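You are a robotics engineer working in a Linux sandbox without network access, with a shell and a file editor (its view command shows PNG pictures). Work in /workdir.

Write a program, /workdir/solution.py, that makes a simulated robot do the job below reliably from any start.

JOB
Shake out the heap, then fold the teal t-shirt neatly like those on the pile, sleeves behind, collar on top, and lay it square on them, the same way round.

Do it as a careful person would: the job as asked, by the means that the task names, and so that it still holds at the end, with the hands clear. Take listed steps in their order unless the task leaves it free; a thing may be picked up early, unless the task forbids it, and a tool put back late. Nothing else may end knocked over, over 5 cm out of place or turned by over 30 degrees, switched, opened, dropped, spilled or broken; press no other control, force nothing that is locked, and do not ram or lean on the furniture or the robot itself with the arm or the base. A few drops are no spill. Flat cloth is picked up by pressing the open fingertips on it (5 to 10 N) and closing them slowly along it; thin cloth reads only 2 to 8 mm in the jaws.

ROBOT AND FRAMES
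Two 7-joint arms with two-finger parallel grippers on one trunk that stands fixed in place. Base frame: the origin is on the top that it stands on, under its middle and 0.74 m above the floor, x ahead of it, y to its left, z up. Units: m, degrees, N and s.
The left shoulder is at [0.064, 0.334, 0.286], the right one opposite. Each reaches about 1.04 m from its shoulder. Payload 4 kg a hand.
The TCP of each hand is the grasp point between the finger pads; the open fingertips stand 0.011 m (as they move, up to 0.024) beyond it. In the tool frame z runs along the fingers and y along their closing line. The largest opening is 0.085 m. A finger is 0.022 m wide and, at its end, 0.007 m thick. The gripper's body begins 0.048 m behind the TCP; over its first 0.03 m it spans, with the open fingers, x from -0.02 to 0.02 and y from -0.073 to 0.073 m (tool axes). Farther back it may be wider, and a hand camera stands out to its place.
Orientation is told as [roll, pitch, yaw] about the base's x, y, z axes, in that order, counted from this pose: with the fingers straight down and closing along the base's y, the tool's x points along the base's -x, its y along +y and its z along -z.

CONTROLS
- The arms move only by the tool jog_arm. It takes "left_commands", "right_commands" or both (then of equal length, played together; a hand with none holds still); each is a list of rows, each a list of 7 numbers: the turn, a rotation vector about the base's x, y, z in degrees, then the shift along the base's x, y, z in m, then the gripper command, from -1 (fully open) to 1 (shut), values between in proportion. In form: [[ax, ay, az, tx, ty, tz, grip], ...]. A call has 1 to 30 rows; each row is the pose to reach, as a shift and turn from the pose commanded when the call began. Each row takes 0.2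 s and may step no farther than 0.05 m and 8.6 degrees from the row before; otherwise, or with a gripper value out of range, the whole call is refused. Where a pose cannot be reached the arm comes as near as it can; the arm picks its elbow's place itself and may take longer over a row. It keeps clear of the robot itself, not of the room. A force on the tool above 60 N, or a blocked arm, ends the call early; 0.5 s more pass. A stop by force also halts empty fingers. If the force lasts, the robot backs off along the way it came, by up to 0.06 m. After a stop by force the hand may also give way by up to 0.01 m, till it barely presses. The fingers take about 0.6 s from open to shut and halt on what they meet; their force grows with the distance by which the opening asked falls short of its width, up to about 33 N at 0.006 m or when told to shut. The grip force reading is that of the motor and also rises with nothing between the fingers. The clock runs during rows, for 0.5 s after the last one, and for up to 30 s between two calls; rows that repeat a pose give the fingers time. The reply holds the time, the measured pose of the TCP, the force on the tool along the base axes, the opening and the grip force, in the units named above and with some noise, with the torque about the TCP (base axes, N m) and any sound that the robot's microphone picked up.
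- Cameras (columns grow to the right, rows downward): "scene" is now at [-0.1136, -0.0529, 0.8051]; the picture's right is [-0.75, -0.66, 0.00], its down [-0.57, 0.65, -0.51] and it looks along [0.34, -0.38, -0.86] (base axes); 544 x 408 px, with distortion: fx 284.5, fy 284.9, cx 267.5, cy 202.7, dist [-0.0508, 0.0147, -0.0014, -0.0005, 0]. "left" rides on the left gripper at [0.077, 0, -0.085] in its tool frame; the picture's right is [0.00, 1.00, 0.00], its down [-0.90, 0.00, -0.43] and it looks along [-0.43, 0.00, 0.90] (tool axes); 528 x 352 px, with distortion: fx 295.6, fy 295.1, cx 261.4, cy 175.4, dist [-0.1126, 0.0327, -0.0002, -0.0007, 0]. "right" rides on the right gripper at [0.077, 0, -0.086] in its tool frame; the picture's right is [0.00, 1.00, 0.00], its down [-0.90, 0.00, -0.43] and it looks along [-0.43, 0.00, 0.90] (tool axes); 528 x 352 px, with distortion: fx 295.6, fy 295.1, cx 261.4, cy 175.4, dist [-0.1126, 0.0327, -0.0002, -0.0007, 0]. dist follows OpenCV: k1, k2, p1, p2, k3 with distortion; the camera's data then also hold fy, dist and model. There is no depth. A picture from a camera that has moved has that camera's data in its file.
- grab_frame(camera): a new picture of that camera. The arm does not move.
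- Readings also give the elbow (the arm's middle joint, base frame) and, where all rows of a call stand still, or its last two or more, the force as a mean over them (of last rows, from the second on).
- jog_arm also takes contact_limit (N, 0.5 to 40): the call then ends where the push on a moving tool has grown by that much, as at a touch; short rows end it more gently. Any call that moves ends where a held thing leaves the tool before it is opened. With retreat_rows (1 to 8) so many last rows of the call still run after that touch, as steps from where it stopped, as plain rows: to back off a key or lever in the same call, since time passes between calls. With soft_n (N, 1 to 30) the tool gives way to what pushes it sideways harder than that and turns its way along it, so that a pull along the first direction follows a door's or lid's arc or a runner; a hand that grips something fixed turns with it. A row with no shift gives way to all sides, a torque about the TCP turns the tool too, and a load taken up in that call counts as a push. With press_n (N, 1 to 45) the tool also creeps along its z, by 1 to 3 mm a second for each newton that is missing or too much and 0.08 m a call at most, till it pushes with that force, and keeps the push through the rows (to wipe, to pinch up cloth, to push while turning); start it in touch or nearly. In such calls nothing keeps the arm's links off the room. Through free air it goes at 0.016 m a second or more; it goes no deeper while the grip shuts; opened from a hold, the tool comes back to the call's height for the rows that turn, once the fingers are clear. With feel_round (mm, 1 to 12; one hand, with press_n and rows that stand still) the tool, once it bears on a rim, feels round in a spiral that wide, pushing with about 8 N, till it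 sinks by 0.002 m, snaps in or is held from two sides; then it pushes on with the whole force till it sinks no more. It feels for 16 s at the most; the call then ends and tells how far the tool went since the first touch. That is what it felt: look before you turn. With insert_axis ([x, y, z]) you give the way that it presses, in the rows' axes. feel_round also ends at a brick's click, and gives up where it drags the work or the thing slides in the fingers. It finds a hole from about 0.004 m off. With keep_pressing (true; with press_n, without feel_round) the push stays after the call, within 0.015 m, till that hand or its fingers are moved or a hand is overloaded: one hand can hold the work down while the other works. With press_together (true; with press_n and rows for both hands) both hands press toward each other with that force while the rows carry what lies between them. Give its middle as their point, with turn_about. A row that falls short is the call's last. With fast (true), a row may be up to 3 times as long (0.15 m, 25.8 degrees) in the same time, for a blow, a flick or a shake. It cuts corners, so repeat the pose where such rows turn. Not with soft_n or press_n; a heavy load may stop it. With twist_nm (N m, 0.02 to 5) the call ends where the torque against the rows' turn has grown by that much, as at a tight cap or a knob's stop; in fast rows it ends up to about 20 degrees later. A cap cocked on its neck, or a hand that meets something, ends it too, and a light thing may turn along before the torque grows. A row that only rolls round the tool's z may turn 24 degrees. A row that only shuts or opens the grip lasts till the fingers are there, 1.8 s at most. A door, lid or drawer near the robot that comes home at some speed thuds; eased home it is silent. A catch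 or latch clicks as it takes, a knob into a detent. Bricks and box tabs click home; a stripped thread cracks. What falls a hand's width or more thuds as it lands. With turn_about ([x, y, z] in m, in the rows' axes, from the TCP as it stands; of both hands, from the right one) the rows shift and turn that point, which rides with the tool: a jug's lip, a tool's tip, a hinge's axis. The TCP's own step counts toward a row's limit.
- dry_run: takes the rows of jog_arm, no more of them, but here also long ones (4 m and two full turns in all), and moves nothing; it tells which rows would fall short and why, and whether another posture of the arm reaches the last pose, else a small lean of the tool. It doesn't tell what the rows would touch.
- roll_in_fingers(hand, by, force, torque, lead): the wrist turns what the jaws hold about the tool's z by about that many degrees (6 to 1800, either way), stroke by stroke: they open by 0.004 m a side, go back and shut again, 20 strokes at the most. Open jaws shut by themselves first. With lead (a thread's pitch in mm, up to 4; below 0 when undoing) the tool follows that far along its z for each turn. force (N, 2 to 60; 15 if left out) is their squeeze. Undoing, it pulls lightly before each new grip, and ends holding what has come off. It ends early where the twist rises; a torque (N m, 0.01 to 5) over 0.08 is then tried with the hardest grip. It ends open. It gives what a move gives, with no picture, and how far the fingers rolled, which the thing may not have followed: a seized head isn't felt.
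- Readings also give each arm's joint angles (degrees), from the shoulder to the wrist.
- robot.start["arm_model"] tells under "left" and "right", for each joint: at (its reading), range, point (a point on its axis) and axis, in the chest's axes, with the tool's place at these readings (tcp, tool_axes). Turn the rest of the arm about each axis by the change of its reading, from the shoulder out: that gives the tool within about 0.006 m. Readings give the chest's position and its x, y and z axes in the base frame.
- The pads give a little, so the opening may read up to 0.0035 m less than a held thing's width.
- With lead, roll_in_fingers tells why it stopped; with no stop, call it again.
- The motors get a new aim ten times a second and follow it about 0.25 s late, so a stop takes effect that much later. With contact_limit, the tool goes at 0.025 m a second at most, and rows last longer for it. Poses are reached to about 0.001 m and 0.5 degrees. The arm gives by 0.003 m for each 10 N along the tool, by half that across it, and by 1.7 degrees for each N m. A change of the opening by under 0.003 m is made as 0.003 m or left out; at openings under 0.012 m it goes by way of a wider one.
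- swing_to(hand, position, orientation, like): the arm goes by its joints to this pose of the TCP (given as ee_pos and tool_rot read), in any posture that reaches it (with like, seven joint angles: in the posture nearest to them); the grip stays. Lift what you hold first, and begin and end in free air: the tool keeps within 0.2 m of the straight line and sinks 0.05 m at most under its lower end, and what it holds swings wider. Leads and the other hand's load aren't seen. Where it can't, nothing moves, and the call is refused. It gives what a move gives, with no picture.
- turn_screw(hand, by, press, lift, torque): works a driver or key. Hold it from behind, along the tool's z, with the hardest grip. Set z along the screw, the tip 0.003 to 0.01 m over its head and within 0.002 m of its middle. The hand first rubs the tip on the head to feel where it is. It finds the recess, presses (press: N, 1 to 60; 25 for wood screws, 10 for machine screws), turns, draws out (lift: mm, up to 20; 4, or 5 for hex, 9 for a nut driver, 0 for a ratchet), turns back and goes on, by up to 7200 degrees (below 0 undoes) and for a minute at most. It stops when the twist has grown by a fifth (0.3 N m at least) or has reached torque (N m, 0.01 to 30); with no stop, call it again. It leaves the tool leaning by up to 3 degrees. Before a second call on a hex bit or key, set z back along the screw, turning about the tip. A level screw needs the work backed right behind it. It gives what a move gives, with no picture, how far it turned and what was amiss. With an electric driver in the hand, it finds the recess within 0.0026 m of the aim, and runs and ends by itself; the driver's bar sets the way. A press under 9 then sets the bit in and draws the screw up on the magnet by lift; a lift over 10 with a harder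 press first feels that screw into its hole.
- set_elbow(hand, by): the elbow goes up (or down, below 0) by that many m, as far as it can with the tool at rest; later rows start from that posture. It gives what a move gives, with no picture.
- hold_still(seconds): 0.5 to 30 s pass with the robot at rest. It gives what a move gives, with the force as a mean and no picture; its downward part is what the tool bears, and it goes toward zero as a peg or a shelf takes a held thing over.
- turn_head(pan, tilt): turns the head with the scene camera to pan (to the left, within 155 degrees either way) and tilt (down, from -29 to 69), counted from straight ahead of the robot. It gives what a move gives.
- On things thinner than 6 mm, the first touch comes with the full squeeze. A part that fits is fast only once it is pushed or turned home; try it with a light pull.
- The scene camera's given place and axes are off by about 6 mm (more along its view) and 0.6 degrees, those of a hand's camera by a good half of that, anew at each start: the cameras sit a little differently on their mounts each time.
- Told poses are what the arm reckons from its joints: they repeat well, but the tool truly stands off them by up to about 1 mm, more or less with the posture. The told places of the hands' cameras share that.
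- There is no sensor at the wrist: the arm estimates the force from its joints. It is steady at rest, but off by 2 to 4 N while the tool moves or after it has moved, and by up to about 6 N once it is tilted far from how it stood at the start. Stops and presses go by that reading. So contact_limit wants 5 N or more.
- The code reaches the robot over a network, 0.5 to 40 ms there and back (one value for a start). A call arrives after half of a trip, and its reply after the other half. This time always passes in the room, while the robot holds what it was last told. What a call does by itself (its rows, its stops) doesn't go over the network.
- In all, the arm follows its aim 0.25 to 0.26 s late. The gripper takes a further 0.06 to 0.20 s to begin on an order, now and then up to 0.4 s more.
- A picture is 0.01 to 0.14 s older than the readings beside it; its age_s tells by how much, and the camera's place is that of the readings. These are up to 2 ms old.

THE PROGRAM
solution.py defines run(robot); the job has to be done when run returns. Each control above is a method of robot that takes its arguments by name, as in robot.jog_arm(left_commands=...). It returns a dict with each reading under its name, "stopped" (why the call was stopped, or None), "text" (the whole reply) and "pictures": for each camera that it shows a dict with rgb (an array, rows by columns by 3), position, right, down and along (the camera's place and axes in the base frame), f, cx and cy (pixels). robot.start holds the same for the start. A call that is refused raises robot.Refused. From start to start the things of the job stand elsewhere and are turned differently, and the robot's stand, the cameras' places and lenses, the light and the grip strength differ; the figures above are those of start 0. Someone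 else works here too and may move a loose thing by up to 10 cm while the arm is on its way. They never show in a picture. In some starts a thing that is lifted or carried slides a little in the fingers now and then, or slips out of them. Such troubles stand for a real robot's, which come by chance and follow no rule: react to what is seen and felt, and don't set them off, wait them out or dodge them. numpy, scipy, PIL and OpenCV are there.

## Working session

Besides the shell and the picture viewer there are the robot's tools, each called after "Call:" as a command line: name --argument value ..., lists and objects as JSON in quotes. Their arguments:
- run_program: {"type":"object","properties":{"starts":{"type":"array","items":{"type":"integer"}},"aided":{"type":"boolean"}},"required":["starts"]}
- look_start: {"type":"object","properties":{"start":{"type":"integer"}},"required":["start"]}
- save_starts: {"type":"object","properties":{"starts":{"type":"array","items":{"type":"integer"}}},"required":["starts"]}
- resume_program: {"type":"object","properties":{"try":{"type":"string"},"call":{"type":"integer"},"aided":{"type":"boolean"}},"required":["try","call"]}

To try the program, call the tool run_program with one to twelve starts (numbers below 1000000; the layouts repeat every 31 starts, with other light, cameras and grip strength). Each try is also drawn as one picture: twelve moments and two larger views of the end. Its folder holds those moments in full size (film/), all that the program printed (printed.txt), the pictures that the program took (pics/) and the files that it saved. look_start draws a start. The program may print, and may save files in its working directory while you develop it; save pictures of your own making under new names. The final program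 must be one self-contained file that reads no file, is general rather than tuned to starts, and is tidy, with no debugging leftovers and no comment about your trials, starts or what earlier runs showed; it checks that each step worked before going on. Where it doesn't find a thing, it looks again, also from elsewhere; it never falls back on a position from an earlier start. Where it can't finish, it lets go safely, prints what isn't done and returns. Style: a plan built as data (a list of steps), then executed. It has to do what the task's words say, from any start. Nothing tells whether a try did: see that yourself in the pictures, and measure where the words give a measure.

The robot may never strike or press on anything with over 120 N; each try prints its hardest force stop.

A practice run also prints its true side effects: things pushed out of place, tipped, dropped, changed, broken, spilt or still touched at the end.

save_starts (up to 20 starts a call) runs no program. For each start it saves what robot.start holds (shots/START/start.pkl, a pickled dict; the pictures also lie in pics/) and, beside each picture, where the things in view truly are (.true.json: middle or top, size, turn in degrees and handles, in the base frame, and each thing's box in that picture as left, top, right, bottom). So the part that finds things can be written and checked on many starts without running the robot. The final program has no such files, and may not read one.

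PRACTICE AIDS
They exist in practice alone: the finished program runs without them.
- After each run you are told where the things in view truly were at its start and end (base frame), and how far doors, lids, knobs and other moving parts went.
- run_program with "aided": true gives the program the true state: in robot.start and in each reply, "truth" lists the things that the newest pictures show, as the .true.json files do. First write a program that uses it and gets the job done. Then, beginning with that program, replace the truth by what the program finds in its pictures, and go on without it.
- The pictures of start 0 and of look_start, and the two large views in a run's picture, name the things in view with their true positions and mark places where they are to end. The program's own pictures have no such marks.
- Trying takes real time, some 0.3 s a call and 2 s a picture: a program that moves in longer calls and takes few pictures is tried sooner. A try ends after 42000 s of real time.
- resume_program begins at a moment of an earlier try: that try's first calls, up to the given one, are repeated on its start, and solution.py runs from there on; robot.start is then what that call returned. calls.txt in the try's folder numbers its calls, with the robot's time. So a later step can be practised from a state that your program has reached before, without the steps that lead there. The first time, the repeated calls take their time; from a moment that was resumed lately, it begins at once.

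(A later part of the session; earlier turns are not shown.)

```bash
cd /workdir; cat src/d_vision.py; cat dev/last.py dev/steps.py dev/flare.py; ls runs/030_start419
```

```text
# ---------------------------------------------------------------- seeing

CLOTH_HEIGHT = 0.008        # of a lying edge, as seen from above
NECKLINE = np.array([(0, 0.009), (0.025, 0.007), (0.047, 0), (0.058, 0.009), (0.085, 0.021)])   # out, down
SHIRT_SHAPE = np.array([(-0.21, 0.055), (-0.19, 0.095), (-0.15, 0.17), (-0.1, 0.215), (-0.04, 0.2),
                        (-0.02, 0.16), (0.22, 0.16)])       # from its middle to the hem, and out


def behind_fingers(x, y):
    """Which rays of a hand camera may end on its open fingers."""
    return ((y > 0.10 + 0.6 * np.maximum(np.abs(x) - 0.49, 0))
            & (np.abs(x) > 0.28 + 0.45 * np.maximum(y - 0.28, 0)))


class Picture:
    """A camera's picture, and which of its pixels aren't covered by the robot."""

    def __init__(self, data, balls, radii, on_hand, error=(0.0, 0.0)):
        self.data, self.axes = data, np.array([data['right'], data['down'], data['along']]).T
        self.position = data['position'] - self.axes[:, :2] @ error
        self.rgb = np.ascontiguousarray(data['rgb']).astype(np.float32)
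        height, width = self.rgb.shape[:2]
        self.clear = np.zeros((height, width), np.float32)
        self.clear[2:-2, 2:-2] = 1
        depths = (balls - self.position) @ self.axes[:, 2]
        for pixel, depth, radius in zip(self.pixels(balls), depths, radii):
            if depth > 0.15 and pixel[0] > -9999:
                size = data['f'] * radius / depth
                cv2.circle(self.clear, (int(pixel[0]), int(pixel[1])), int(1.15 * size), 0, -1)
        if on_hand:
            rows, columns = np.indices((height, width))
            self.clear[behind_fingers((columns - data['cx']) / data['f'],
                                      (rows - data['cy']) / data['f'])] = 0

    def pixels(self, points):
        data, local = self.data, (points - self.position) @ self.axes
        x, y = np.moveaxis(local[..., :2] / np.maximum(local[..., 2:], 1e-3), -1, 0)
        k1, k2, p1, p2, k3 = data.get('dist', np.zeros(5))
        r = x * x + y * y
        grown = 1 + r * (k1 + r * (k2 + r * k3))
        u = data['f'] * (x * grown + 2 * p1 * x * y + p2 * (r + 2 * x * x)) + data['cx']
        v = data.get('fy', data['f']) * (y * grown + p1 * (r + 2 * y * y) + 2 * p2 * x * y) + data['cy']
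        return np.where((r < 2.2)[..., None], np.stack([u, v], -1), -9999).astype(np.float32)


class TopView:
    """A picture redrawn from above on a level plane, in a frame's rows (s) and columns (t)."""

    def __init__(self, picture, frame, height=CLOTH_HEIGHT, half=0.42, cell=0.002):
        self.picture, self.frame, self.height, self.cell = picture, frame, height, cell
        self.ticks = np.arange(-half, half, cell)
        self.xy = frame.at(self.ticks[:, None], self.ticks[None, :])
        pixels = picture.pixels(lifted(self.xy, height))
        self.rgb = cv2.remap(picture.rgb, pixels, None, cv2.INTER_LINEAR)
        self.clear = cv2.remap(picture.clear, pixels, None, cv2.INTER_NEAREST) > 0
        self.inside = cv2.remap(np.ones_like(picture.clear), pixels, None, cv2.INTER_LINEAR) > 0.99
        red, green, blue = np.moveaxis(np.log(cv2.GaussianBlur(self.rgb, (0, 0), 0.8) + 6), -1, 0)
        self.green_over_red, self.green_over_blue = green - red, green - blue

    def morph(self, mask, operation, radius):
        size = 2 * max(1, round(radius / self.cell)) + 1
        disc = cv2.getStructuringElement(cv2.MORPH_ELLIPSE, (size, size))
        return cv2.morphologyEx(mask.astype(np.uint8), operation, disc) > 0

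    @cached_property
    def teal(self):
        """Cells of the shirts' colour, cut halfway between that and what lies around it."""
        cool = (self.green_over_red > 0.3) & (np.abs(self.green_over_blue) < 0.4) & self.inside
        core = self.morph(cool, cv2.MORPH_ERODE, 0.012)
        if not core.any():
            return core
        depth, hue = np.median(self.green_over_red[core]), np.median(self.green_over_blue[core])
        near = np.abs(self.green_over_blue - hue) < 0.3
        teal = (self.green_over_red > max(0.4 * depth, 0.2)) & near & self.inside
        return self.morph(teal, cv2.MORPH_OPEN, 0.004)

    @cached_property
    def cloth(self):
        """Teal cells, the print's blue, purple, red and green ones, and all that they enclose."""
        over_red, over_blue = self.green_over_red, self.green_over_blue
        vivid = ((over_blue < -0.3) | (over_red < -0.45) & (over_blue < 0.2)
                 | (over_red > 0.6) & (over_blue > 0.25))
        vivid = self.morph(vivid & self.clear, cv2.MORPH_OPEN, 0.004)
        vivid &= self.morph(self.teal, cv2.MORPH_DILATE, 0.025)
        closed, bridged = (self.morph(self.teal | vivid, cv2.MORPH_CLOSE, gap) for gap in (0.004, 0.01))
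        return ndimage.binary_fill_holes(closed | bridged & self.morph(vivid, cv2.MORPH_DILATE, 0.016))

    @cached_property
    def printed(self):
        return self.morph(self.cloth & ~self.teal & self.clear, cv2.MORPH_OPEN, 0.008)

    @cached_property
    def lower_print(self):
        """The print's blue, purple and red dots, which nothing on the table looks like."""
        return self.morph(self.printed & (self.green_over_blue < 0.2), cv2.MORPH_OPEN, 0.006)

    def pieces(self, mask, least=0.002):
        """The connected parts of a mask that have some area, largest first."""
        labels, _ = ndimage.label(mask)
        areas = np.bincount(labels.ravel())[1:] * self.cell ** 2
        return [labels == i + 1 for i in np.argsort(-areas) if areas[i] > least]

    def garments(self):
        """The cloth, parted into the things that it makes up even if they touch; largest first."""
        cores, count = ndimage.label(self.morph(self.cloth, cv2.MORPH_ERODE, 0.04))
        joined_up, _ = ndimage.label(self.cloth)
        nearest = cores[tuple(ndimage.distance_transform_edt(
            cores == 0, return_distances=False, return_indices=True))]
        parts = [(nearest == i) & np.isin(joined_up, joined_up[cores == i])
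                 for i in range(1, count + 1)]
        return sorted(parts, key=lambda part: -part.sum())

    def area(self, mask):
        return mask.sum() * self.cell ** 2

    def places_at(self, height):
        """Where the rays through the cells meet another level."""
        eye = self.picture.position
        return eye[:2] + (self.xy - eye[:2]) * (eye[2] - height) / (eye[2] - self.height)

    def covered_by(self, box, margin):
        """The cells that a box stands on or hides."""
        return np.any([box.outside(self.places_at(z)) < margin
                       for z in (self.height, box.top / 2, box.top)], 0)

    def detail(self):
        """The fine changes of brightness and colour."""
        layers = np.dstack([np.log(self.rgb.mean(-1) + 6), self.green_over_red, self.green_over_blue])
        fine, coarse = (cv2.GaussianBlur(layers, (0, 0), blur / self.cell) for blur in (0.003, 0.008))
        return np.clip(fine - coarse, -0.15, 0.15) * self.morph(self.clear, cv2.MORPH_ERODE, 0.015)[..., None]

    def shift_from(self, other, most=0.035):
        """By how much things lie elsewhere than in another view, and how alike the two are then."""
        cells = round(most / self.cell)
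        fits = cv2.matchTemplate(self.detail(), other.detail()[cells:-cells, cells:-cells], cv2.TM_CCORR_NORMED)
        shift = self.cell * (np.array(np.unravel_index(fits.argmax(), fits.shape)) - cells)
        return self.frame.at(*shift) - self.frame.origin, fits.max()

    def locate(self, earlier, about):
        """Where an earlier view's frame would have to lie for its print to fall on this one's."""
        cells = earlier.morph(earlier.printed, cv2.MORPH_DILATE, 0.008)[::2, ::2]
        s, t = earlier.frame.of(earlier.xy[::2, ::2][cells])
        now = np.dstack([self.green_over_red, self.green_over_blue])
        then = np.dstack([earlier.green_over_red, earlier.green_over_blue])[::2, ::2][cells]
        now, then = now - np.median(now[self.teal], 0), then - np.median(
            np.dstack([earlier.green_over_red, earlier.green_over_blue])[earlier.teal], 0)
        best, ticks = about, np.arange(-6, 7)
        for shift, turn in ((0.012, 6.0), (0.002, 1.0)):
            origins = best.at(shift * ticks[:, None], shift * ticks[None, :]).reshape(-1, 1, 2)
            angles = best.angle + turn * ticks
            misfit = np.array([
                np.minimum(norm(self.sample(now, Frame(origins, angle).at(s, t)) - then), 0.8).mean(-1)
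                for angle in angles])
            i, j = np.unravel_index(misfit.argmin(), misfit.shape)
            best = Frame(origins[j, 0], angles[i])
        return best, misfit.min()

    def outline(self, mask):
        """The edge of a mask's largest part, anticlockwise, about a cell from point to point."""
        contours, _ = cv2.findContours(mask.astype(np.uint8), cv2.RETR_EXTERNAL, cv2.CHAIN_APPROX_NONE)
        columns, rows = max(contours, key=cv2.contourArea)[:, 0].T
        points = ndimage.gaussian_filter1d(self.xy[rows, columns], 1.2, axis=0, mode='wrap')
        x, y = points.T
        return points if (x * np.roll(y, -1) - y * np.roll(x, -1)).sum() > 0 else points[::-1]

    def sample(self, mask, xy):
        index = np.round((np.stack(self.frame.of(xy)) - self.ticks[0]) / self.cell).astype(int)
        return mask[tuple(np.clip(index, 0, len(self.ticks) - 1))]


@dataclass
class Corner:
    point: np.ndarray
    inward: np.ndarray


def corners(outline, reach=11):
    """The outward corners of an outline."""
    before, after = (unit(np.roll(outline, shift, 0) - outline) for shift in (reach, -reach))
    angle = (bearing(before) - bearing(after)) % 360
    sharp = (angle == ndimage.minimum_filter1d(angle, 2 * reach, mode='wrap')) & (angle < 150)
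    return [Corner(outline[i], unit(before[i] + after[i])) for i in np.flatnonzero(sharp)]


def fit_box(outline, angle, swing=10):
    """The rectangle round an outline, turned from the given angle till the sides run along it."""
    def crookedness(way):
        s, t = Frame(np.zeros(2), way).of(outline)
        total = 0.0
        for along, across in ((s, t), (t, s)):
            middle = np.abs(across - (across.max() + across.min()) / 2) < 0.38 * np.ptp(across)
            high = along > (along.max() + along.min()) / 2
            total += sum(((side - side.mean()) ** 2).sum()
                         for side in (along[middle & ~high], along[middle & high]) if len(side))
        return total
    frame = Frame(np.zeros(2), min(angle + np.arange(-swing, swing + 0.1, 0.5), key=crookedness))
    low, high = np.percentile(frame.of(outline), (0.5, 99.5), axis=1)
    return Box(frame.at(*(low + high) / 2), frame.angle, *(high - low))


def find_neck(outline, flat):
    """The middle of a flat shirt's collar: where its upper edge best follows a neckline."""
    s, t = flat.of(outline)
    ticks, across, middles = (np.arange(-most, most + 1e-3, 0.002) for most in (0.16, 0.08, 0.07))
    edge = np.where(np.abs(t - ticks[:, None]) < 0.002, s, s.min() + 0.1).min(-1)
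    necklines = [np.interp(np.abs(across) / wider, *NECKLINE.T) + slant * across
                 for wider in (0.85, 1.0, 1.15) for slant in np.linspace(-0.16, 0.16, 17)]
    misfit = np.interp(middles[:, None] + across, ticks, edge) - np.array(necklines)[:, None]
    misfit = np.minimum(np.abs(misfit - np.median(misfit, -1, keepdims=True)), 0.008)
    return flat.at(s.min(), middles[misfit.mean(-1).min(0).argmin()])


def hem_way(view, shirt, assumed=0.0, trust=0.0):
    """The way from collar to hem at which a shirt's shape covers most of some cells."""
    points = view.xy[::4, ::4][shirt[::4, ::4]]
    shifts = np.array(list(itertools.product(np.arange(-3, 4) * 0.015, repeat=2)))

    def covered(turn):
        s, t = Frame(points.mean(0) + shifts[:, None], assumed + turn).of(points)
        return (np.abs(t) < np.interp(s, *SHIRT_SHAPE.T, 0, 0)).mean(-1).max() + trust * (abs(turn) < 20)
    return assumed + max(np.arange(-180, 180, 15), key=covered)


def table_edges(picture, angle):
    """The rectangle at this angle whose edges best part the wooden top from the floor."""
    view = TopView(picture, Frame(np.zeros(2), angle), 0.0, half=1.1, cell=0.005)
    red_less, blue_less = view.green_over_red, view.green_over_blue
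    yellow = blue_less + 1.5 * red_less
    teal = view.morph((red_less > 0.45) & view.inside, cv2.MORPH_OPEN, 0.01)
    ring = (view.morph(teal, cv2.MORPH_DILATE, 0.05) & ~view.morph(teal, cv2.MORPH_DILATE, 0.015)
            & view.inside)
    wood = np.percentile(blue_less[ring], 80)
    wooden = (blue_less > wood - 0.22) & (red_less < 0.12) & view.inside
    beyond = view.inside & (red_less < 0.15)
    steps = {}
    for axis, sign in itertools.product((0, 1), (-1, 1)):
        def moved(image, cells):
            return np.roll(image, sign * cells, axis)
        step = (moved(yellow, 2) + moved(yellow, 3) - moved(yellow, -2) - moved(yellow, -3)) / 2
        step = np.clip(step, -0.12, 0.12) * (
            moved(wooden, 2) & moved(wooden, 3) & moved(beyond, -2) & moved(beyond, -3)
            & (moved(blue_less, -2) > wood / 3))
        steps[axis, sign] = step.T if axis else step
    cells, middle = np.argwhere(teal), len(view.ticks) // 2
    cells = cells[np.abs(cells - np.median(cells, 0)).max(1) < 72]
    inner_low = np.minimum(np.percentile(cells, 3, axis=0), middle - 12).astype(int)
    inner_high = np.maximum(np.percentile(cells, 97, axis=0) - 4, middle + 12).astype(int)
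    low, high, support = np.maximum(inner_low - 32, 0), inner_high + 16, np.zeros((2, 2))
    for axis in (0, 1) * 3:
        down, up = (steps[axis, sign][:, low[1 - axis]:high[1 - axis]].sum(1) for sign in (-1, 1))
        low[axis] = 5 + np.argmax(down[5:inner_low[axis]])
        high[axis] = inner_high[axis] + np.argmax(up[inner_high[axis]:-5])
        support[:, axis] = down[low[axis]], up[high[axis]]
    ends = view.ticks[np.array([low, high])]
    unseen = support.argmin()           # the far end is out of sight, and other things may stand there
    ends.flat[unseen] = -0.15 if unseen < 2 else 0.15
    return (support.sum() - support.min(),
            Box(view.frame.at(*ends.mean(0)), angle, *(ends[1] - ends[0])))


def find_table(picture):
    def best(angles):
        return max((table_edges(picture, angle) for angle in angles), key=lambda pair: pair[0])[1]
    return best(best(np.arange(-44, 46, 2.0)).angle + np.arange(-1.5, 1.6, 0.5))


def farthest(values, places, place):
    """The most of an outline's positive values at a place across it; NaN where it has a gap."""
    near = (np.abs(places - place) < 0.004) & (values > 0.03)
    return values[near].max() if near.any() else np.nan
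"""last.py RUN starts... n=2 : the last n top views of each start, in a grid"""
import sys,glob,cv2,numpy as np
opts=dict(a.split('=') for a in sys.argv[1:] if '=' in a); args=[a for a in sys.argv[1:] if '=' not in a]
n=int(opts.get('n',2)); size=int(opts.get('size',200)); crop=int(opts.get('crop',100)); cols=int(opts.get('cols',8))
ims=[]
for a in args:
  for d in sorted(glob.glob(f'/workdir/runs/{a}*')):
    fs=sorted(glob.glob(d+'/v*.png'))
    if 'only' in opts: fs=[f for f in fs if any(k in f.split('/')[-1] for k in opts['only'].split(','))]
    fs=fs[-n:]
    for f in fs:
        im=cv2.imread(f); im=cv2.resize(im[crop:-crop,crop:-crop],(size,size),interpolation=cv2.INTER_AREA if size<im.shape[0]-2*crop else cv2.INTER_CUBIC)
        cv2.putText(im,d.split('/')[-1].replace('start','')+':'+f.split('/')[-1][1:-4],(2,12),0,0.42,(0,0,255),1); ims.append(im)
    ims+=[np.zeros((size,size,3),np.uint8)]*(n-len(fs))
ims+=[np.zeros((size,size,3),np.uint8)]*(-len(ims)%cols)
cv2.imwrite('/workdir/pics/v.png',np.vstack([np.hstack(ims[i:i+cols]) for i in range(0,len(ims),cols)]))
"""steps.py 'runglob ...' [steps] [size] [crop]: one row per run, last view of each step (first pass)"""
import sys,glob,os,cv2,numpy as np
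runs=[d for g in sys.argv[1].split() for d in sorted(glob.glob('/workdir/runs/'+g))]
steps=(sys.argv[2] if len(sys.argv)>2 else 'measure,leftside,rightside,trim,check').split(',')
size=int(sys.argv[3]) if len(sys.argv)>3 else 380; crop=int(sys.argv[4]) if len(sys.argv)>4 else 150
rows=[]
for d in runs:
    fs=sorted(glob.glob(d+'/v*.png')); end=[i for i,f in enumerate(fs) if 'check' in f]; fs=fs[:end[0]+1] if end else fs; row=[]
    for st in steps:
        f=[f for f in fs if st in os.path.basename(f)]
        if not f: row.append(np.zeros((size,size,3),np.uint8)); continue
        im=cv2.imread(f[-1]); c=len(im)//2; k=100 if st in('check','size') else crop; im=cv2.resize(im[c-k:c+k,c-k:c+k],(size,size),interpolation=cv2.INTER_CUBIC)
        cv2.putText(im,os.path.basename(d).replace('start','')+' '+os.path.basename(f[-1])[1:-4],(2,14),0,0.45,(0,0,255),1); row.append(im)
    rows.append(np.hstack(row))
cv2.imwrite('/workdir/pics/v.png',np.vstack(rows))
"""flare.py RUNGLOB: strip half-widths before the half fold against the final extents (first check)"""
from t_state import *
from t_state import _unpack
for d in sorted(sum([glob.glob('/workdir/runs/'+g) for g in sys.argv[1:]],[])):
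    T=open(d+'/log.txt').read(); m=re.search(r'STEP check.*?STEP \S+ after call (\d+)',T,re.S)
    if not m: continue
    try: j=_unpack(pickle.load(open(d+'/state_%03d.pkl'%int(m[1]),'rb')))
    except Exception as e: print(d,e); continue
    J=Job.__new__(Job); vars(J).update(j); v,p=J.view,J.pile
    try: o=v.outline(J.folded_in(v,p.origin))
    except Trouble: continue
    s,t=p.of(o); top,_=v.locate(J.pile_view,p)
    ext=lambda side,a,b:1000*(side*t)[(s>a)&(s<b)].max()
    pre=T[:m.start()]; line=re.findall(r'outline s \S+ \S+ (.*)',pre)[-1]
    kind='B' if 'STEP top' in pre or raised_by(p,J.flat) else 'F' if abs(wrap(J.flat.angle))<90 else 'K'
    box=re.findall(r'STEP size.*?box \[.*?\] \S+ (\S+) (\S+)',pre,re.S)
    print(kind,d[-12:].replace('start',''),'L%2d'%(int(d.split('start')[1])%31),' '.join('%8s'%x.split(':')[1] for x in line.split()[1:7]),'| sh -%.0f/%.0f fold -%.0f/%.0f end %.0f/%.0f print %.0f %.0f %.0f'%(ext(-1,0.02,0.13),ext(1,0.02,0.13),ext(-1,-0.13,-0.06),ext(1,-0.13,-0.06),1000*s.min(),1000*s.max(),*(1000*np.array(p.of(top.origin))),wrap(top.angle-p.angle)),*(box[-1] if box else ''))
calls.txt
close12.png
close14.png
film
film.png
log.txt
pics
printed.txt
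solution.py
state_000.pkl
state_002.pkl
state_017.pkl
state_033.pkl
state_048.pkl
state_064.pkl
state_075.pkl
state_088.pkl
state_101.pkl
state_111.pkl
state_115.pkl
state_125.pkl
state_135.pkl
state_138.pkl
state_148.pkl
state_158.pkl
state_170.pkl
state_189.pkl
state_207.pkl
state_216.pkl
state_230.pkl
state_251.pkl
state_256.pkl
state_262.pkl
state_270.pkl
state_279.pkl
state_288.pkl
state_297.pkl
state_306.pkl
state_311.pkl
state_322.pkl
state_334.pkl
state_348.pkl
v01_find.png
v02_find.png
v03_find.png
v04_shake.png
v05_spread.png
v06_measure.png
v07_measure.png
v08_measure.png
v09_leftside.png
v10_rightside.png
v11_top.png
v12_check.png
v13_top.png
v14_check.png
v15_shake.png
v16_spread.png
v17_measure.png
v18_measure.png
v19_shake.png
v20_shake.png
v21_spread.png
v22_find.png
v23_top.png
v24_top.png
v25_find.png
v26_shake.png
v27_shake.png
v28_shake.png
v29_shake.png
```

```bash
cd /workdir; python3 dev/last.py 030 n=1 only=check size=340 crop=115 cols=4; cd src; PYTHONPATH=.:../dev:$PYTHONPATH python3 ../dev/flare.py '030*' '029*'
```

```text
K 029_372 L 0   -71/71   -70/70   -73/73   -75/75   -80/78   -83/83 | sh -98/84 fold -88/78 end -112/121 print 23 4 0 0.226 0.164
B 029_374 L 2   -81/81   -71/87  nan/nan  nan/nan  nan/nan  nan/nan | sh -98/98 fold -90/92 end -116/125 print 22 16 2
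B 029_375 L 3   -76/78  nan/nan  nan/nan  nan/nan  nan/nan   -82/90 | sh -120/92 fold -98/79 end -110/128 print 26 4 1
F 029_377 L 5   -77/74   -73/75   -76/76   -77/77   -78/80   -83/79 | sh -94/106 fold -82/78 end -116/114 print 7 -5 0 0.23 0.165
F 029_381 L 9   -77/77   -75/74   -75/71   -75/75   -77/79   -81/80 | sh -108/86 fold -100/80 end -120/112 print -0 -12 0 0.233 0.18
F 029_386 L14   -74/79   -79/77   -83/80   -83/79   -84/84   -83/89 | sh -94/94 fold -89/84 end -110/112 print -4 0 -1 0.221 0.178
K 029_387 L15   -74/71   -73/73   -71/75   -73/77   -79/80   -83/78 | sh -104/86 fold -89/80 end -112/117 print 12 -14 -2 0.234 0.165
B 029_388 L16   -81/83  nan/nan  nan/nan  nan/nan  nan/nan   -88/99 | sh -124/94 fold -112/94 end -110/139 print 34 0 0
K 029_391 L19   -71/75   -73/73   -75/73   -78/75   -79/81   -81/83 | sh -112/86 fold -104/78 end -120/113 print 8 -18 -4 0.243 0.173
K 029_400 L28   -69/69   -70/68   -72/74   -74/76   -78/78   -81/81 | sh -86/84 fold -86/78 end -104/119 print 18 -5 2 0.224 0.165
K 029_401 L29   -70/68   -70/70   -71/72   -76/77   -80/78   -80/82 | sh -102/86 fold -95/80 end -124/118 print 16 -16 -1 0.25 0.171
K 029_402 L30   -71/71   -71/71   -73/73   -77/77   -81/79   -82/85 | sh -86/94 fold -80/86 end -120/115 print 14 10 3 0.247 0.173
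B 030_404 L 1   -78/78  nan/nan  nan/nan  nan/nan  nan/nan   -91/82 | sh -106/90 fold -93/90 end -120/113 print 4 2 -3
B 030_405 L 2   -76/76  nan/nan  nan/nan  nan/nan  nan/nan   -88/81 | sh -92/86 fold -90/79 end -108/112 print 4 0 1
B 030_406 L 3   -78/83  nan/nan  nan/nan  nan/nan  nan/nan   -79/81 | sh -88/112 fold -82/94 end -122/115 print -7 27 13
B 030_407 L 4   -77/76  nan/nan  nan/nan  nan/nan  nan/nan   -87/82 | sh -98/94 fold -82/92 end -110/111 print 4 -4 -4
B 030_409 L 6   -81/79  nan/nan  nan/nan  nan/nan  nan/nan  -76/nan | sh -86/94 fold -80/89 end -110/116 print 2 6 -3
B 030_414 L11   -77/77  nan/nan  nan/nan  nan/nan  nan/nan  nan/nan | sh -88/96 fold -92/89 end -116/112 print 12 4 1
B 030_419 L16   -79/82  nan/nan  nan/nan  nan/nan  nan/nan  -92/nan | sh -116/98 fold -104/82 end -108/134 print 40 -24 -7
B 030_421 L18   -73/68  nan/nan  nan/nan  nan/nan  nan/nan   -81/81 | sh -86/90 fold -82/78 end -110/116 print 8 -8 0
F 030_423 L20   -66/79   -77/68   -79/75   -76/76   -79/81   -82/84 | sh -112/90 fold -94/84 end -112/106 print -4 2 -2 0.226 0.174
B 030_424 L21   -81/80  nan/nan  nan/nan  nan/nan  nan/nan   -87/96 | sh -92/113 fold -82/114 end -114/117 print 8 12 0
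B 030_429 L26   -85/87   -84/86  nan/nan  nan/nan  nan/nan  nan/nan | sh -108/102 fold -108/96 end -112/107 print -6 10 0
K 030_431 L28   -78/78   -77/80   -79/79   -81/79   -80/80   -78/82 | sh -104/102 fold -88/84 end -116/118 print 18 2 1 0.244 0.184
```

View /workdir/pics/v.png

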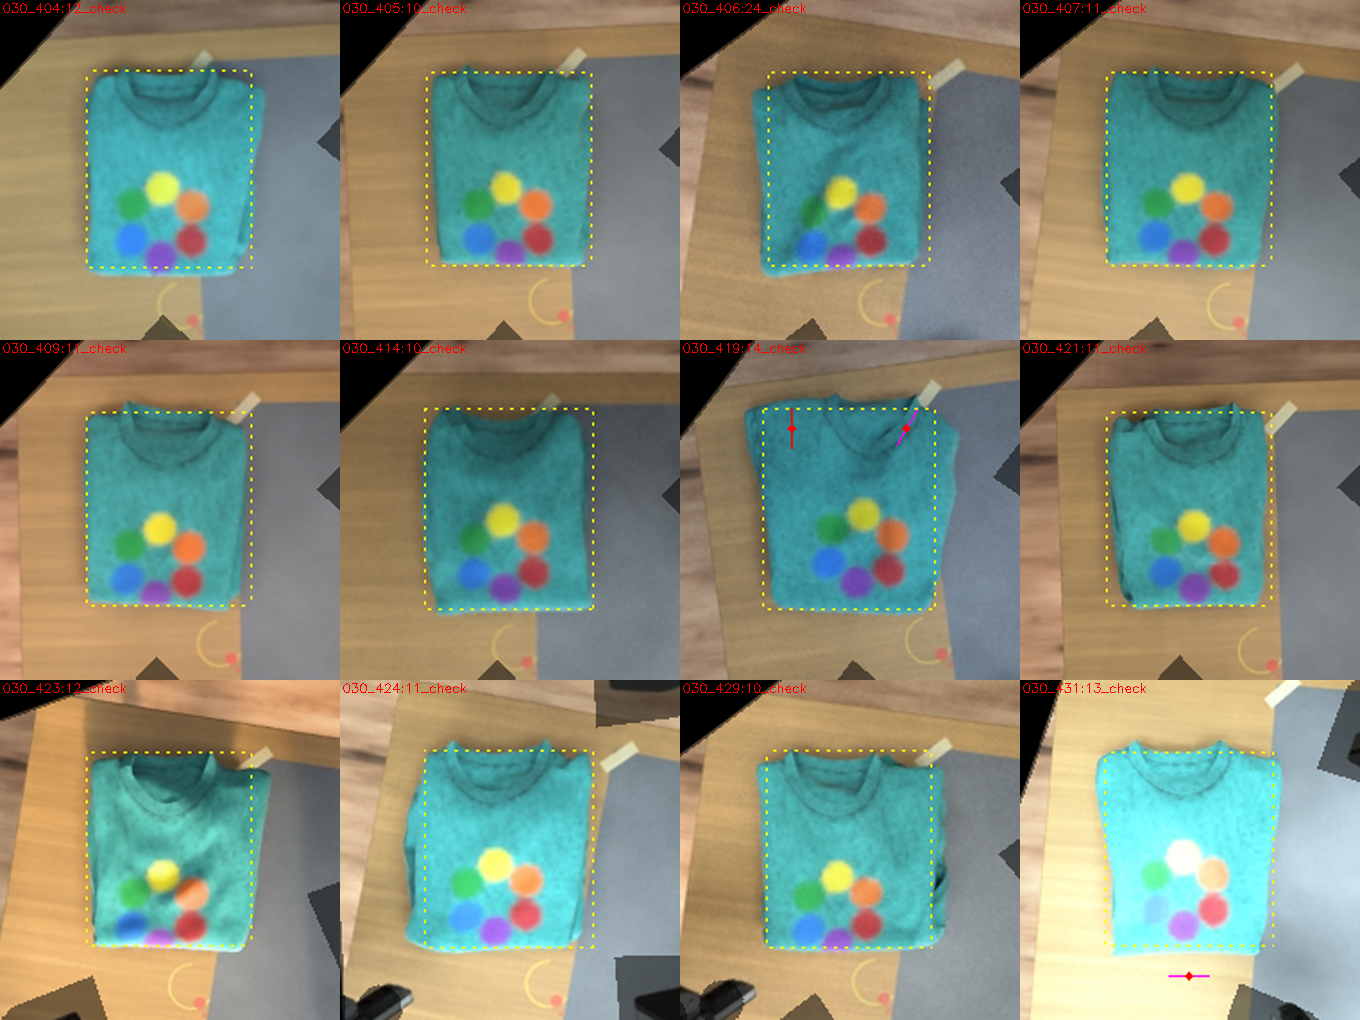

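```bash
cd /workdir; python3 dev/steps.py '030_start419 029_start388 030_start424 030_start429 030_start406' measure,leftside,rightside,top,check 280 150; grep -vE "STOP|swing_to|elbow|look |shift " runs/030_start419/log.txt | sed -n 1,75p | cut -c1-250
```

```text
   0.0     0 STEP ready after call 0
  15.9    11 STEP cameras after call 2
  42.1    41    shifted [-0.012, 0.001] 0.84
  68.4    60    shifted [0.007, 0.004] 0.906
  68.4    60    cameras {'left': [0.004, -0.004], 'right': [-0.003, 0.003]}
  68.4    60 STEP find after call 17
  86.6    76    route 0.0 l at [0.37, -0.096] yaw 0 lean 0/0
 103.1    91    felt 0.041
 103.1    91    box [0.37, -0.096] -52.366 0.225 0.191 sticks 0.0
 103.1    91    pile [0.37, -0.096] -52.366 0.225 0.191 0.041
 103.1   121    lays {True: ([0.196, 0.094], -49.366, True, 0.41, 24.714), 'shaken': ([0.196, -0.231], 37.634, True, 0.29, 8.153)} place [0.37, -0.096]
 103.1   121 STEP shake after call 33
 122.9   145    route 7.0 l at [0.127, 0.201] yaw 310 lean 24/30 r at [0.163, -0.007] yaw 280 lean 6/30
 145.4   274    pinched l w0.0040 g20 z0.030 F[-1.1, -0.4, 8.1] r w0.0021 g20 z0.025 F[-1.9, -2.1, 6.9]
 154.4   548    taut 0.443 l w0.0040 g20 z0.354 F[1.0, -5.0, 1.7] r w0.0021 g19 z0.353 F[-1.0, 0.7, -1.1]
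 163.7   775 STEP spread after call 48
 172.9   783    front up True
 172.9   783    route 7.0 l at [0.115, -0.061] yaw 302 lean 0/20 r at [0.261, -0.291] yaw 132 lean 18/30
 192.8   872    pinched l w0.0025 g20 z0.026 F[-1.9, -0.3, 7.4] r w0.0029 g20 z0.028 F[0.1, -1.5, 7.9]
 198.5  1018    taut 0.297 l w0.0025 g20 z0.473 F[-1.7, -2.5, 1.0] r w0.0025 g20 z0.473 F[2.1, 1.3, 0.6]
 208.4  1236 STEP measure after call 64
 232.2  1257    outline s 0.0 0.435 0.03:-119/83 0.06:-148/160 0.12:-215/204 0.18:-184/194 0.24:-146/139 0.30:-151/141 0.36:-156/144 0.40:-154/147
 232.2  1257 STEP left side after call 75
 232.2  1257    route 0.1 l at [0.386, 0.119] yaw -47 lean 0/35 r at [0.571, -0.125] yaw -47 lean 0/35
 246.9  1337    pinched l w0.0032 g20 z0.027 F[-1.0, -1.6, 4.1] r w0.0032 g20 z0.027 F[-1.0, -0.6, 9.5]
 262.0  1452    outline s 0.002 0.427 0.03:-119/73 0.06:-149/80 0.12:-214/79 0.18:-183/nan 0.24:-145/nan 0.30:-151/nan 0.36:-155/nan 0.40:-154/89
 262.0  1452 STEP right side after call 88
 262.0  1452    route 0.0 l at [0.102, -0.143] yaw -47 lean 0/35 r at [0.352, -0.314] yaw -47 lean 0/35
 277.8  1525    pinched l w0.0021 g20 z0.027 F[-1.2, -1.9, 4.7] r w0.0029 g20 z0.027 F[0.4, -0.8, 6.8]
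 290.7  1666    outline s 0.019 0.417 0.03:-67/53 0.06:-83/80 0.12:-77/83 0.18:nan/nan 0.24:nan/nan 0.30:nan/nan 0.36:nan/nan 0.40:-91/86
 290.7  1666 STEP trim after call 101
 290.7  1666    outline s 0.019 0.417 0.03:-67/53 0.06:-83/80 0.12:-77/83 0.18:nan/nan 0.24:nan/nan 0.30:nan/nan 0.36:nan/nan 0.40:-91/86
 290.7  1666 STEP half after call 101
 290.7  1666    outline s -0.0 0.398 0.03:-83/79 0.06:-79/82 0.12:nan/nan 0.18:nan/nan 0.24:nan/nan 0.30:nan/nan 0.36:-92/nan 0.40:nan/52
 290.7  1666    route 9.5 l at [0.269, 0.09] yaw 43 lean 12/12 r at [0.167, 0.003] yaw 43 lean 12/22
 306.3  1800    pinched l w0.0040 g20 z0.028 F[-1.1, -2.3, 8.4] r w0.0061 g14 z0.029 F[0.0, -1.4, 5.7]
 316.2  2108 STEP top after call 111
 325.1  2124 STEP stack after call 115
 325.1  2124    route 9.9 l at [0.365, 0.012] yaw 35 lean 0/25 r at [0.266, -0.056] yaw 215 lean 6/54
 343.7  2281    pinched l w0.0044 g19 z0.076 F[-1.1, -1.4, 5.6] r w0.0051 g20 z0.076 F[0.9, -0.7, 6.2]
 353.3  2589 STEP check after call 125
 363.8  2597    RESULT (0.021, 0.04, -0.024, -7.0, 0.129)
 375.1  2606 TROUBLE its collar isn't in the middle -> top l w0.0851 g0 z0.270 F[-2.8, -2.0, 2.8] r w0.0851 g0 z0.248 F[0.5, 0.8, 1.3]
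 376.6  2607 STEP top after call 135
 380.8  2611 STEP stack after call 138
 380.8  2611    route 9.7 l at [0.36, 0.008] yaw 34 lean 0/25 r at [0.261, -0.06] yaw 214 lean 6/54
 406.8  2899    pinched l w0.0072 g12 z0.075 F[-1.5, -1.6, 6.6] r w0.0065 g10 z0.077 F[-0.4, -0.3, 6.5]
 416.4  3107 STEP check after call 148
 426.9  3116    RESULT (0.027, 0.02, -0.024, -8.0, 0.121)
 438.4  3124 TROUBLE its collar isn't in the middle -> None l w0.0851 g0 z0.270 F[-0.3, -1.9, 1.4] r w0.0851 g0 z0.248 F[1.6, -2.0, 0.0]
 440.0  3125 STEP unfold after call 158
 440.0  3126    route 13.8 l at [0.476, -0.129] yaw 38 lean 18/35 r at [0.375, -0.207] yaw 8 lean 6/24
 464.8  3422    regrip l w0.0047 g20 z0.071 F[-1.5, -1.0, 2.8] r w0.0025 g5 z0.071 F[-0.7, 0.2, 1.1]
 464.8  3422    pinched l w0.0047 g20 z0.071 F[-1.5, -1.0, 2.8] r w0.0025 g5 z0.071 F[-0.7, 0.2, 1.1]
 470.1  3511 TROUBLE the shirt slipped out as it was drawn taut -> shake l w0.0044 g20 z0.464 F[-1.2, -2.2, 1.3] r w0.0000 g16 z0.465 F[-0.7, 1.0, 0.6]
 475.0  3587 STEP shake after call 170
 484.3  3597    route 12.9 l at [0.486, 0.016] yaw 264 lean 24/35 r at [0.52, -0.06] yaw 294 lean 18/30
 512.5  3747    pinched l w0.0087 g20 z0.033 F[0.5, -1.6, 8.6] r w0.0032 g19 z0.032 F[0.2, -1.2, 6.7]
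 522.0  3945    taut 0.261 l w0.0076 g18 z0.351 F[0.1, -3.9, 1.1] r w0.0032 g19 z0.352 F[-3.3, 2.7, 0.4]
 531.3  4118 STEP spread after call 189
 540.9  4126    front up True
 540.9  4126    route 6.6 l at [0.279, 0.009] yaw 76 lean 12/22 r at [0.297, -0.156] yaw 106 lean 6/30
 562.8  4217    pinched l w0.0032 g20 z0.032 F[-0.3, 0.4, 7.8] r w0.0029 g20 z0.068 F[-0.1, -0.5, 6.1]
 569.7  4326    taut 0.228 l w0.0029 g20 z0.472 F[-5.1, -4.9, 2.5] r w0.0029 g20 z0.472 F[3.9, 2.5, 1.6]
 581.8  4486 STEP measure after call 207
 600.1  4503 TROUBLE the shirt doesn't lie flat -> shake l w0.0851 g0 z0.395 F[-0.4, -1.9, 1.0] r w0.0851 g0 z0.270 F[-0.4, 0.6, -0.2]
 602.1  4504 STEP shake after call 216
 602.9  4506    route 0.6 l at [0.514, 0.007] yaw 224 lean 0/30 r at [0.31, -0.189] yaw 44 lean 0/30
 628.1  4746    regrip l w0.0032 g9 z0.028 F[-0.4, -1.7, 1.9] r w0.0029 g4 z0.055 F[-1.4, -0.4, -0.3]
 628.1  4746    pinched l w0.0032 g9 z0.028 F[-0.4, -1.7, 1.9] r w0.0029 g4 z0.055 F[-1.4, -0.4, -0.3]
 636.3  4862 TROUBLE the shirt slipped out as it was drawn taut -> shake l w0.0029 g9 z0.434 F[-0.6, -2.6, 0.6] r w0.0000 g16 z0.435 F[-0.7, -2.2, -0.5]
 640.2  4919 STEP shake after call 230
 648.2  4939    route 5.5 l at [0.104, -0.001] yaw -24 lean 6/30 r at [0.258, 0.016] yaw 6 lean 12/30
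 677.7  5134    regrip l w0.0051 g20 z0.029 F[-2.3, -1.2, 0.8] r w0.0051 g19 z0.030 F[-0.5, -0.2, 1.6]
 677.7  5134    pinched l w0.0051 g20 z0.029 F[-2.3, -1.2, 0.8] r w0.0051 g19 z0.030 F[-0.5, -0.2, 1.6]
```

View /workdir/pics/v.png

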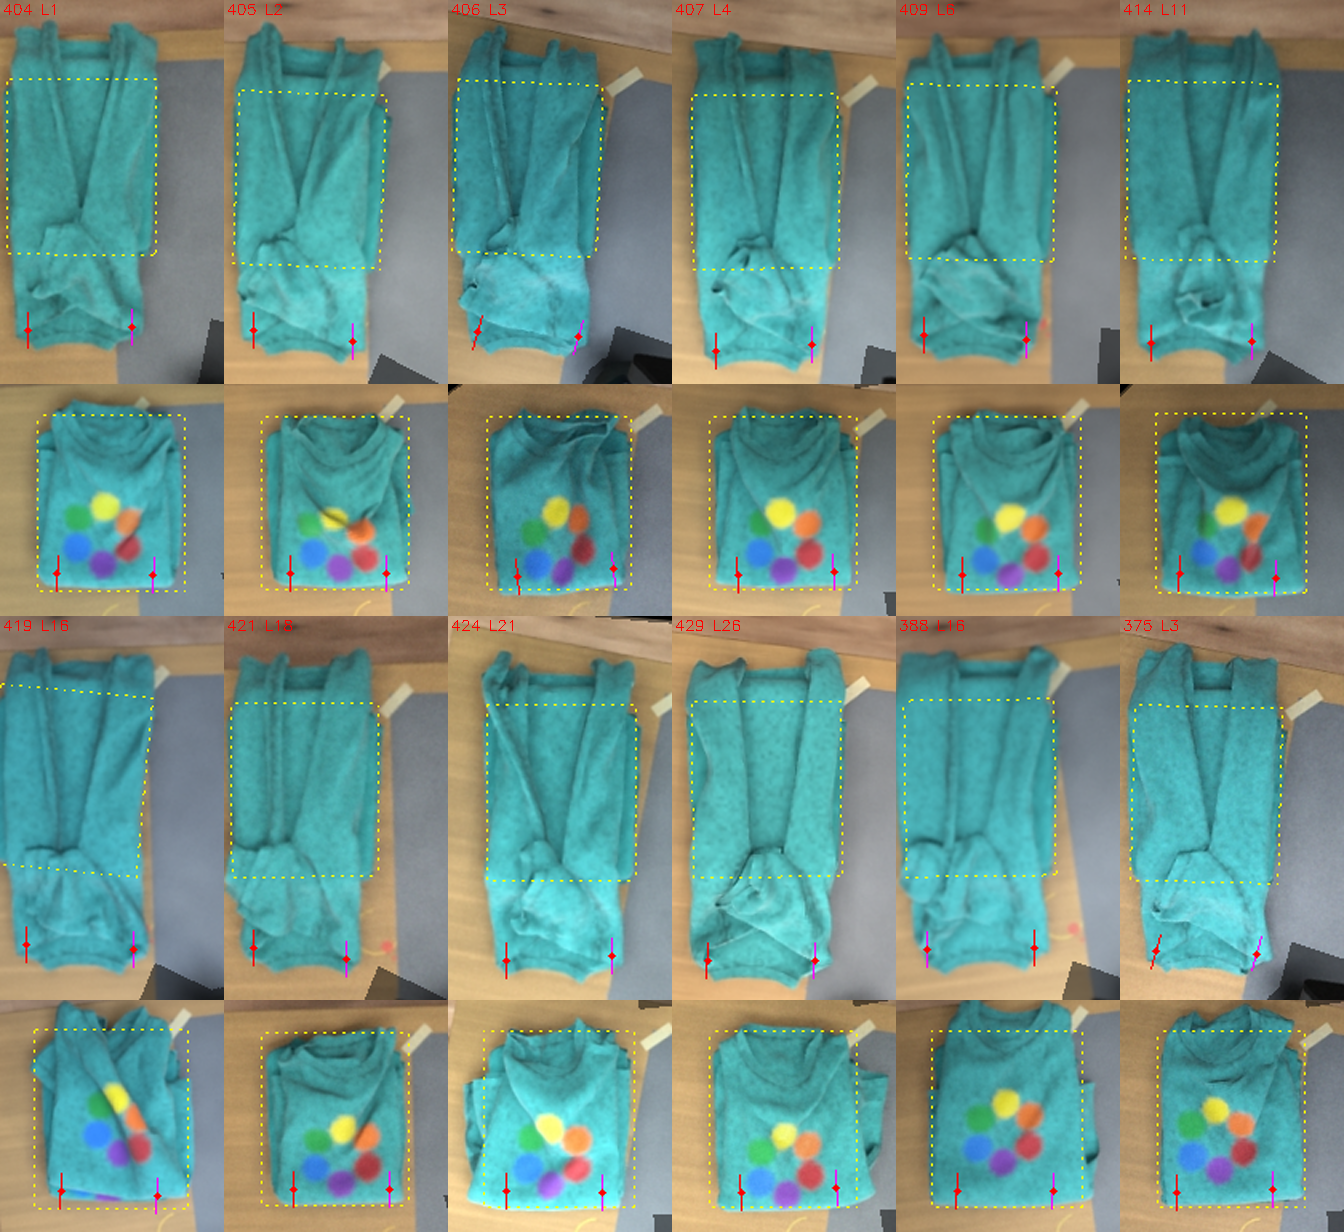

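```bash
cd /workdir; cat > dev/prehalf.py <<'E'
"""prehalf.py runglobs: view before the half fold (enlarged) and the 'top' view"""
import sys,glob,os,cv2,numpy as np
runs=[d for g in sys.argv[1:] for d in sorted(glob.glob('/workdir/runs/'+g))]
ims=[]
for d in runs:
    fs=sorted(glob.glob(d+'/v*.png')); i=[k for k,f in enumerate(fs) if '_top' in f]
    if not i: continue
    i=i[0]; a=cv2.imread(fs[i-1]); b=cv2.imread(fs[i]); c=len(a)//2
    a=cv2.resize(a[c-120:c+120,c-70:c+70],None,fx=1.6,fy=1.6,interpolation=cv2.INTER_CUBIC)
    b=cv2.resize(b[c-75:c+70,c-70:c+70],None,fx=1.6,fy=1.6,interpolation=cv2.INTER_CUBIC)
    im=np.vstack([a,b]); n=int(d.split('start')[1]); cv2.putText(im,'%d L%d'%(n,n%31),(2,14),0,0.5,(0,0,255),1); ims.append(im)
cols=6; ims+=[ims[0]*0]*(-len(ims)%cols)
cv2.imwrite('/workdir/pics/v.png',np.vstack([np.hstack(ims[i:i+cols]) for i in range(0,len(ims),cols)]))
E
python3 dev/prehalf.py '030*' 029_start388 029_start375; for d in runs/030_* runs/029_start3{88,75,74} runs/027*; do echo -n "$d "; grep -A4 "STEP half" $d/log.txt | grep -E "route|pinched|regrip" | head -3 | cut -c16-140 | tr '\n' ' ' | sed 's/F\[[^]]*\]//g'; grep RESULT $d/log.txt | head -1 | cut -c16-; done
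```

```text
runs/030_start404  route 11.6 l at [0.268, 0.087] yaw 42 lean 18/35 r at [0.174, -0.004] yaw 42 lean 12/12  RESULT (0.013, 0.004, 0.002, -3.0, 0.125)
runs/030_start405  route 11.3 l at [0.298, 0.034] yaw 43 lean 24/35 r at [0.199, -0.042] yaw 43 lean 6/11  RESULT (0.004, 0.004, 0.0, 1.0, 0.105)
runs/030_start406  route 18.9 l at [0.182, 0.108] yaw 40 lean 30/30 r at [0.107, 0.008] yaw 40 lean 6/22  route 12.3 l at [0.229, 0.127] yaw 48 lean 18/22 r at [0.139, 0.032] yaw 48 lean 12/12  RESULT (0.022, -0.007, 0.027, 13.0, 0.133)
runs/030_start407  route 11.5 l at [0.271, 0.053] yaw 51 lean 24/35 r at [0.202, -0.047] yaw 51 lean 6/12  RESULT (0.006, 0.004, -0.004, -4.0, 0.129)
runs/030_start409  route 9.4 l at [0.301, 0.125] yaw 45 lean 18/22 r at [0.205, 0.038] yaw 45 lean 12/12  RESULT (0.007, 0.002, 0.006, -3.0, 0.103)
runs/030_start414  route 13.4 l at [0.209, 0.051] yaw 45 lean 24/35 r at [0.122, -0.041] yaw 45 lean 0/11  RESULT (0.005, 0.012, 0.004, 1.0, 0.125)
runs/030_start419  route 9.5 l at [0.269, 0.09] yaw 43 lean 12/12 r at [0.167, 0.003] yaw 43 lean 12/22  RESULT (0.021, 0.04, -0.024, -7.0, 0.129)
runs/030_start421  route 11.3 l at [0.295, 0.09] yaw 42 lean 18/35 r at [0.2, 0.022] yaw 42 lean 18/18  RESULT (0.007, 0.008, -0.008, 0.0, 0.167)
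runs/030_start423  route 10.4 l at [0.11, 0.061] yaw 72 lean 0/0 r at [0.135, -0.06] yaw 297 lean 6/11  RESULT (0.02, -0.004, 0.002, -2.0, 0.128)
runs/030_start424  route 11.0 l at [0.26, 0.057] yaw 55 lean 18/22 r at [0.191, -0.055] yaw 55 lean 6/12  RESULT (0.023, 0.008, 0.012, 0.0, 0.169)
runs/030_start429  route 10.7 l at [0.222, 0.087] yaw 51 lean 18/35 r at [0.141, -0.02] yaw 51 lean 6/6  RESULT (0.017, -0.006, 0.01, 0.0, 0.127)
runs/030_start431  route 14.4 r at [0.51, -0.292] yaw 395 lean 6/11 l at [0.591, -0.193] yaw 440 lean 24/35  RESULT (0.011, 0.018, 0.002, 1.0, 0.084)
runs/029_start388  route 10.0 r at [0.303, 0.105] yaw 37 lean 6/11 l at [0.196, 0.023] yaw 217 lean 24/35  RESULT (0.03, 0.034, 0.0, 0.0, 0.153)
runs/029_start375  route 15.8 l at [0.192, 0.103] yaw 40 lean 24/24 r at [0.118, 0.001] yaw 40 lean 0/11  route 12.3 l at [0.194, 0.054] yaw 48 lean 18/35 r at [0.116, -0.057] yaw 78 lean 0/6  route 11.8 l at [0.202, 0.052] yaw 48 lean 18/35 r at [0.122, -0.057] yaw 78 lean 0/6  RESULT (0.028, 0.026, 0.004, 1.0, 0.129)
runs/029_start374  route 12.2 l at [0.28, 0.056] yaw 42 lean 18/22 r at [0.184, -0.035] yaw 42 lean 6/22  RESULT (0.015, 0.022, 0.016, 2.0, 0.173)
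runs/027_start311  route 9.1 r at [0.292, 0.088] yaw 40 lean 0/22 l at [0.183, 0.01] yaw 220 lean 24/24  RESULT (0.013, 0.005, 0.007, 6.0, 0.127)
runs/027_start312  route 11.5 l at [0.278, 0.028] yaw 47 lean 24/35 r at [0.183, -0.066] yaw 47 lean 0/11  RESULT (0.013, -0.014, 0.022, 7.0, 0.16)
runs/027_start313  route 15.6 l at [0.19, 0.118] yaw 39 lean 30/35 r at [0.107, 0.012] yaw 39 lean 6/6  RESULT (0.014, -0.023, 0.03, 11.0, 0.24)
runs/027_start314  route 10.6 l at [0.281, 0.062] yaw 50 lean 18/35 r at [0.191, -0.037] yaw 50 lean 6/6  RESULT (0.019, -0.02, -0.016, -5.0, 0.211)
runs/027_start316  route 9.4 l at [0.295, 0.11] yaw 46 lean 12/22 r at [0.199, 0.017] yaw 46 lean 12/22  RESULT (0.021, -0.008, -0.016, -3.0, 0.212)
runs/027_start321  route 11.3 l at [0.226, 0.057] yaw 42 lean 24/35 r at [0.13, -0.036] yaw 42 lean 0/6  RESULT (0.011, 0.002, 0.008, 0.0, 0.137)
runs/027_start322  route 8.0 l at [0.139, 0.086] yaw 79 lean 0/11 r at [0.171, -0.045] yaw 289 lean 6/22  RESULT (0.015, -0.013, -0.006, -3.0, 0.145)
runs/027_start325  route 15.2 r at [0.496, -0.262] yaw 238 lean 0/50 l at [0.574, -0.164] yaw 418 lean 18/30 runs/027_start326  route 9.4 r at [0.289, 0.101] yaw 39 lean 6/11 l at [0.184, 0.018] yaw 219 lean 24/35  RESULT (0.006, 0.0, 0.012, -1.0, 0.116)
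runs/027_start328  route 10.2 l at [0.286, 0.088] yaw 45 lean 12/22 r at [0.191, -0.007] yaw 45 lean 12/22  RESULT (0.031, -0.012, -0.002, 1.0, 0.133)
runs/027_start331  route 11.0 l at [0.265, 0.043] yaw 57 lean 24/35 r at [0.199, -0.074] yaw 57 lean 0/6  RESULT (0.008, -0.002, 0.022, 3.0, 0.132)
runs/027_start336  route 10.1 l at [0.243, 0.094] yaw 48 lean 18/35 r at [0.158, -0.01] yaw 48 lean 6/6  RESULT (0.009, -0.008, -0.012, -3.0, 0.141)
```

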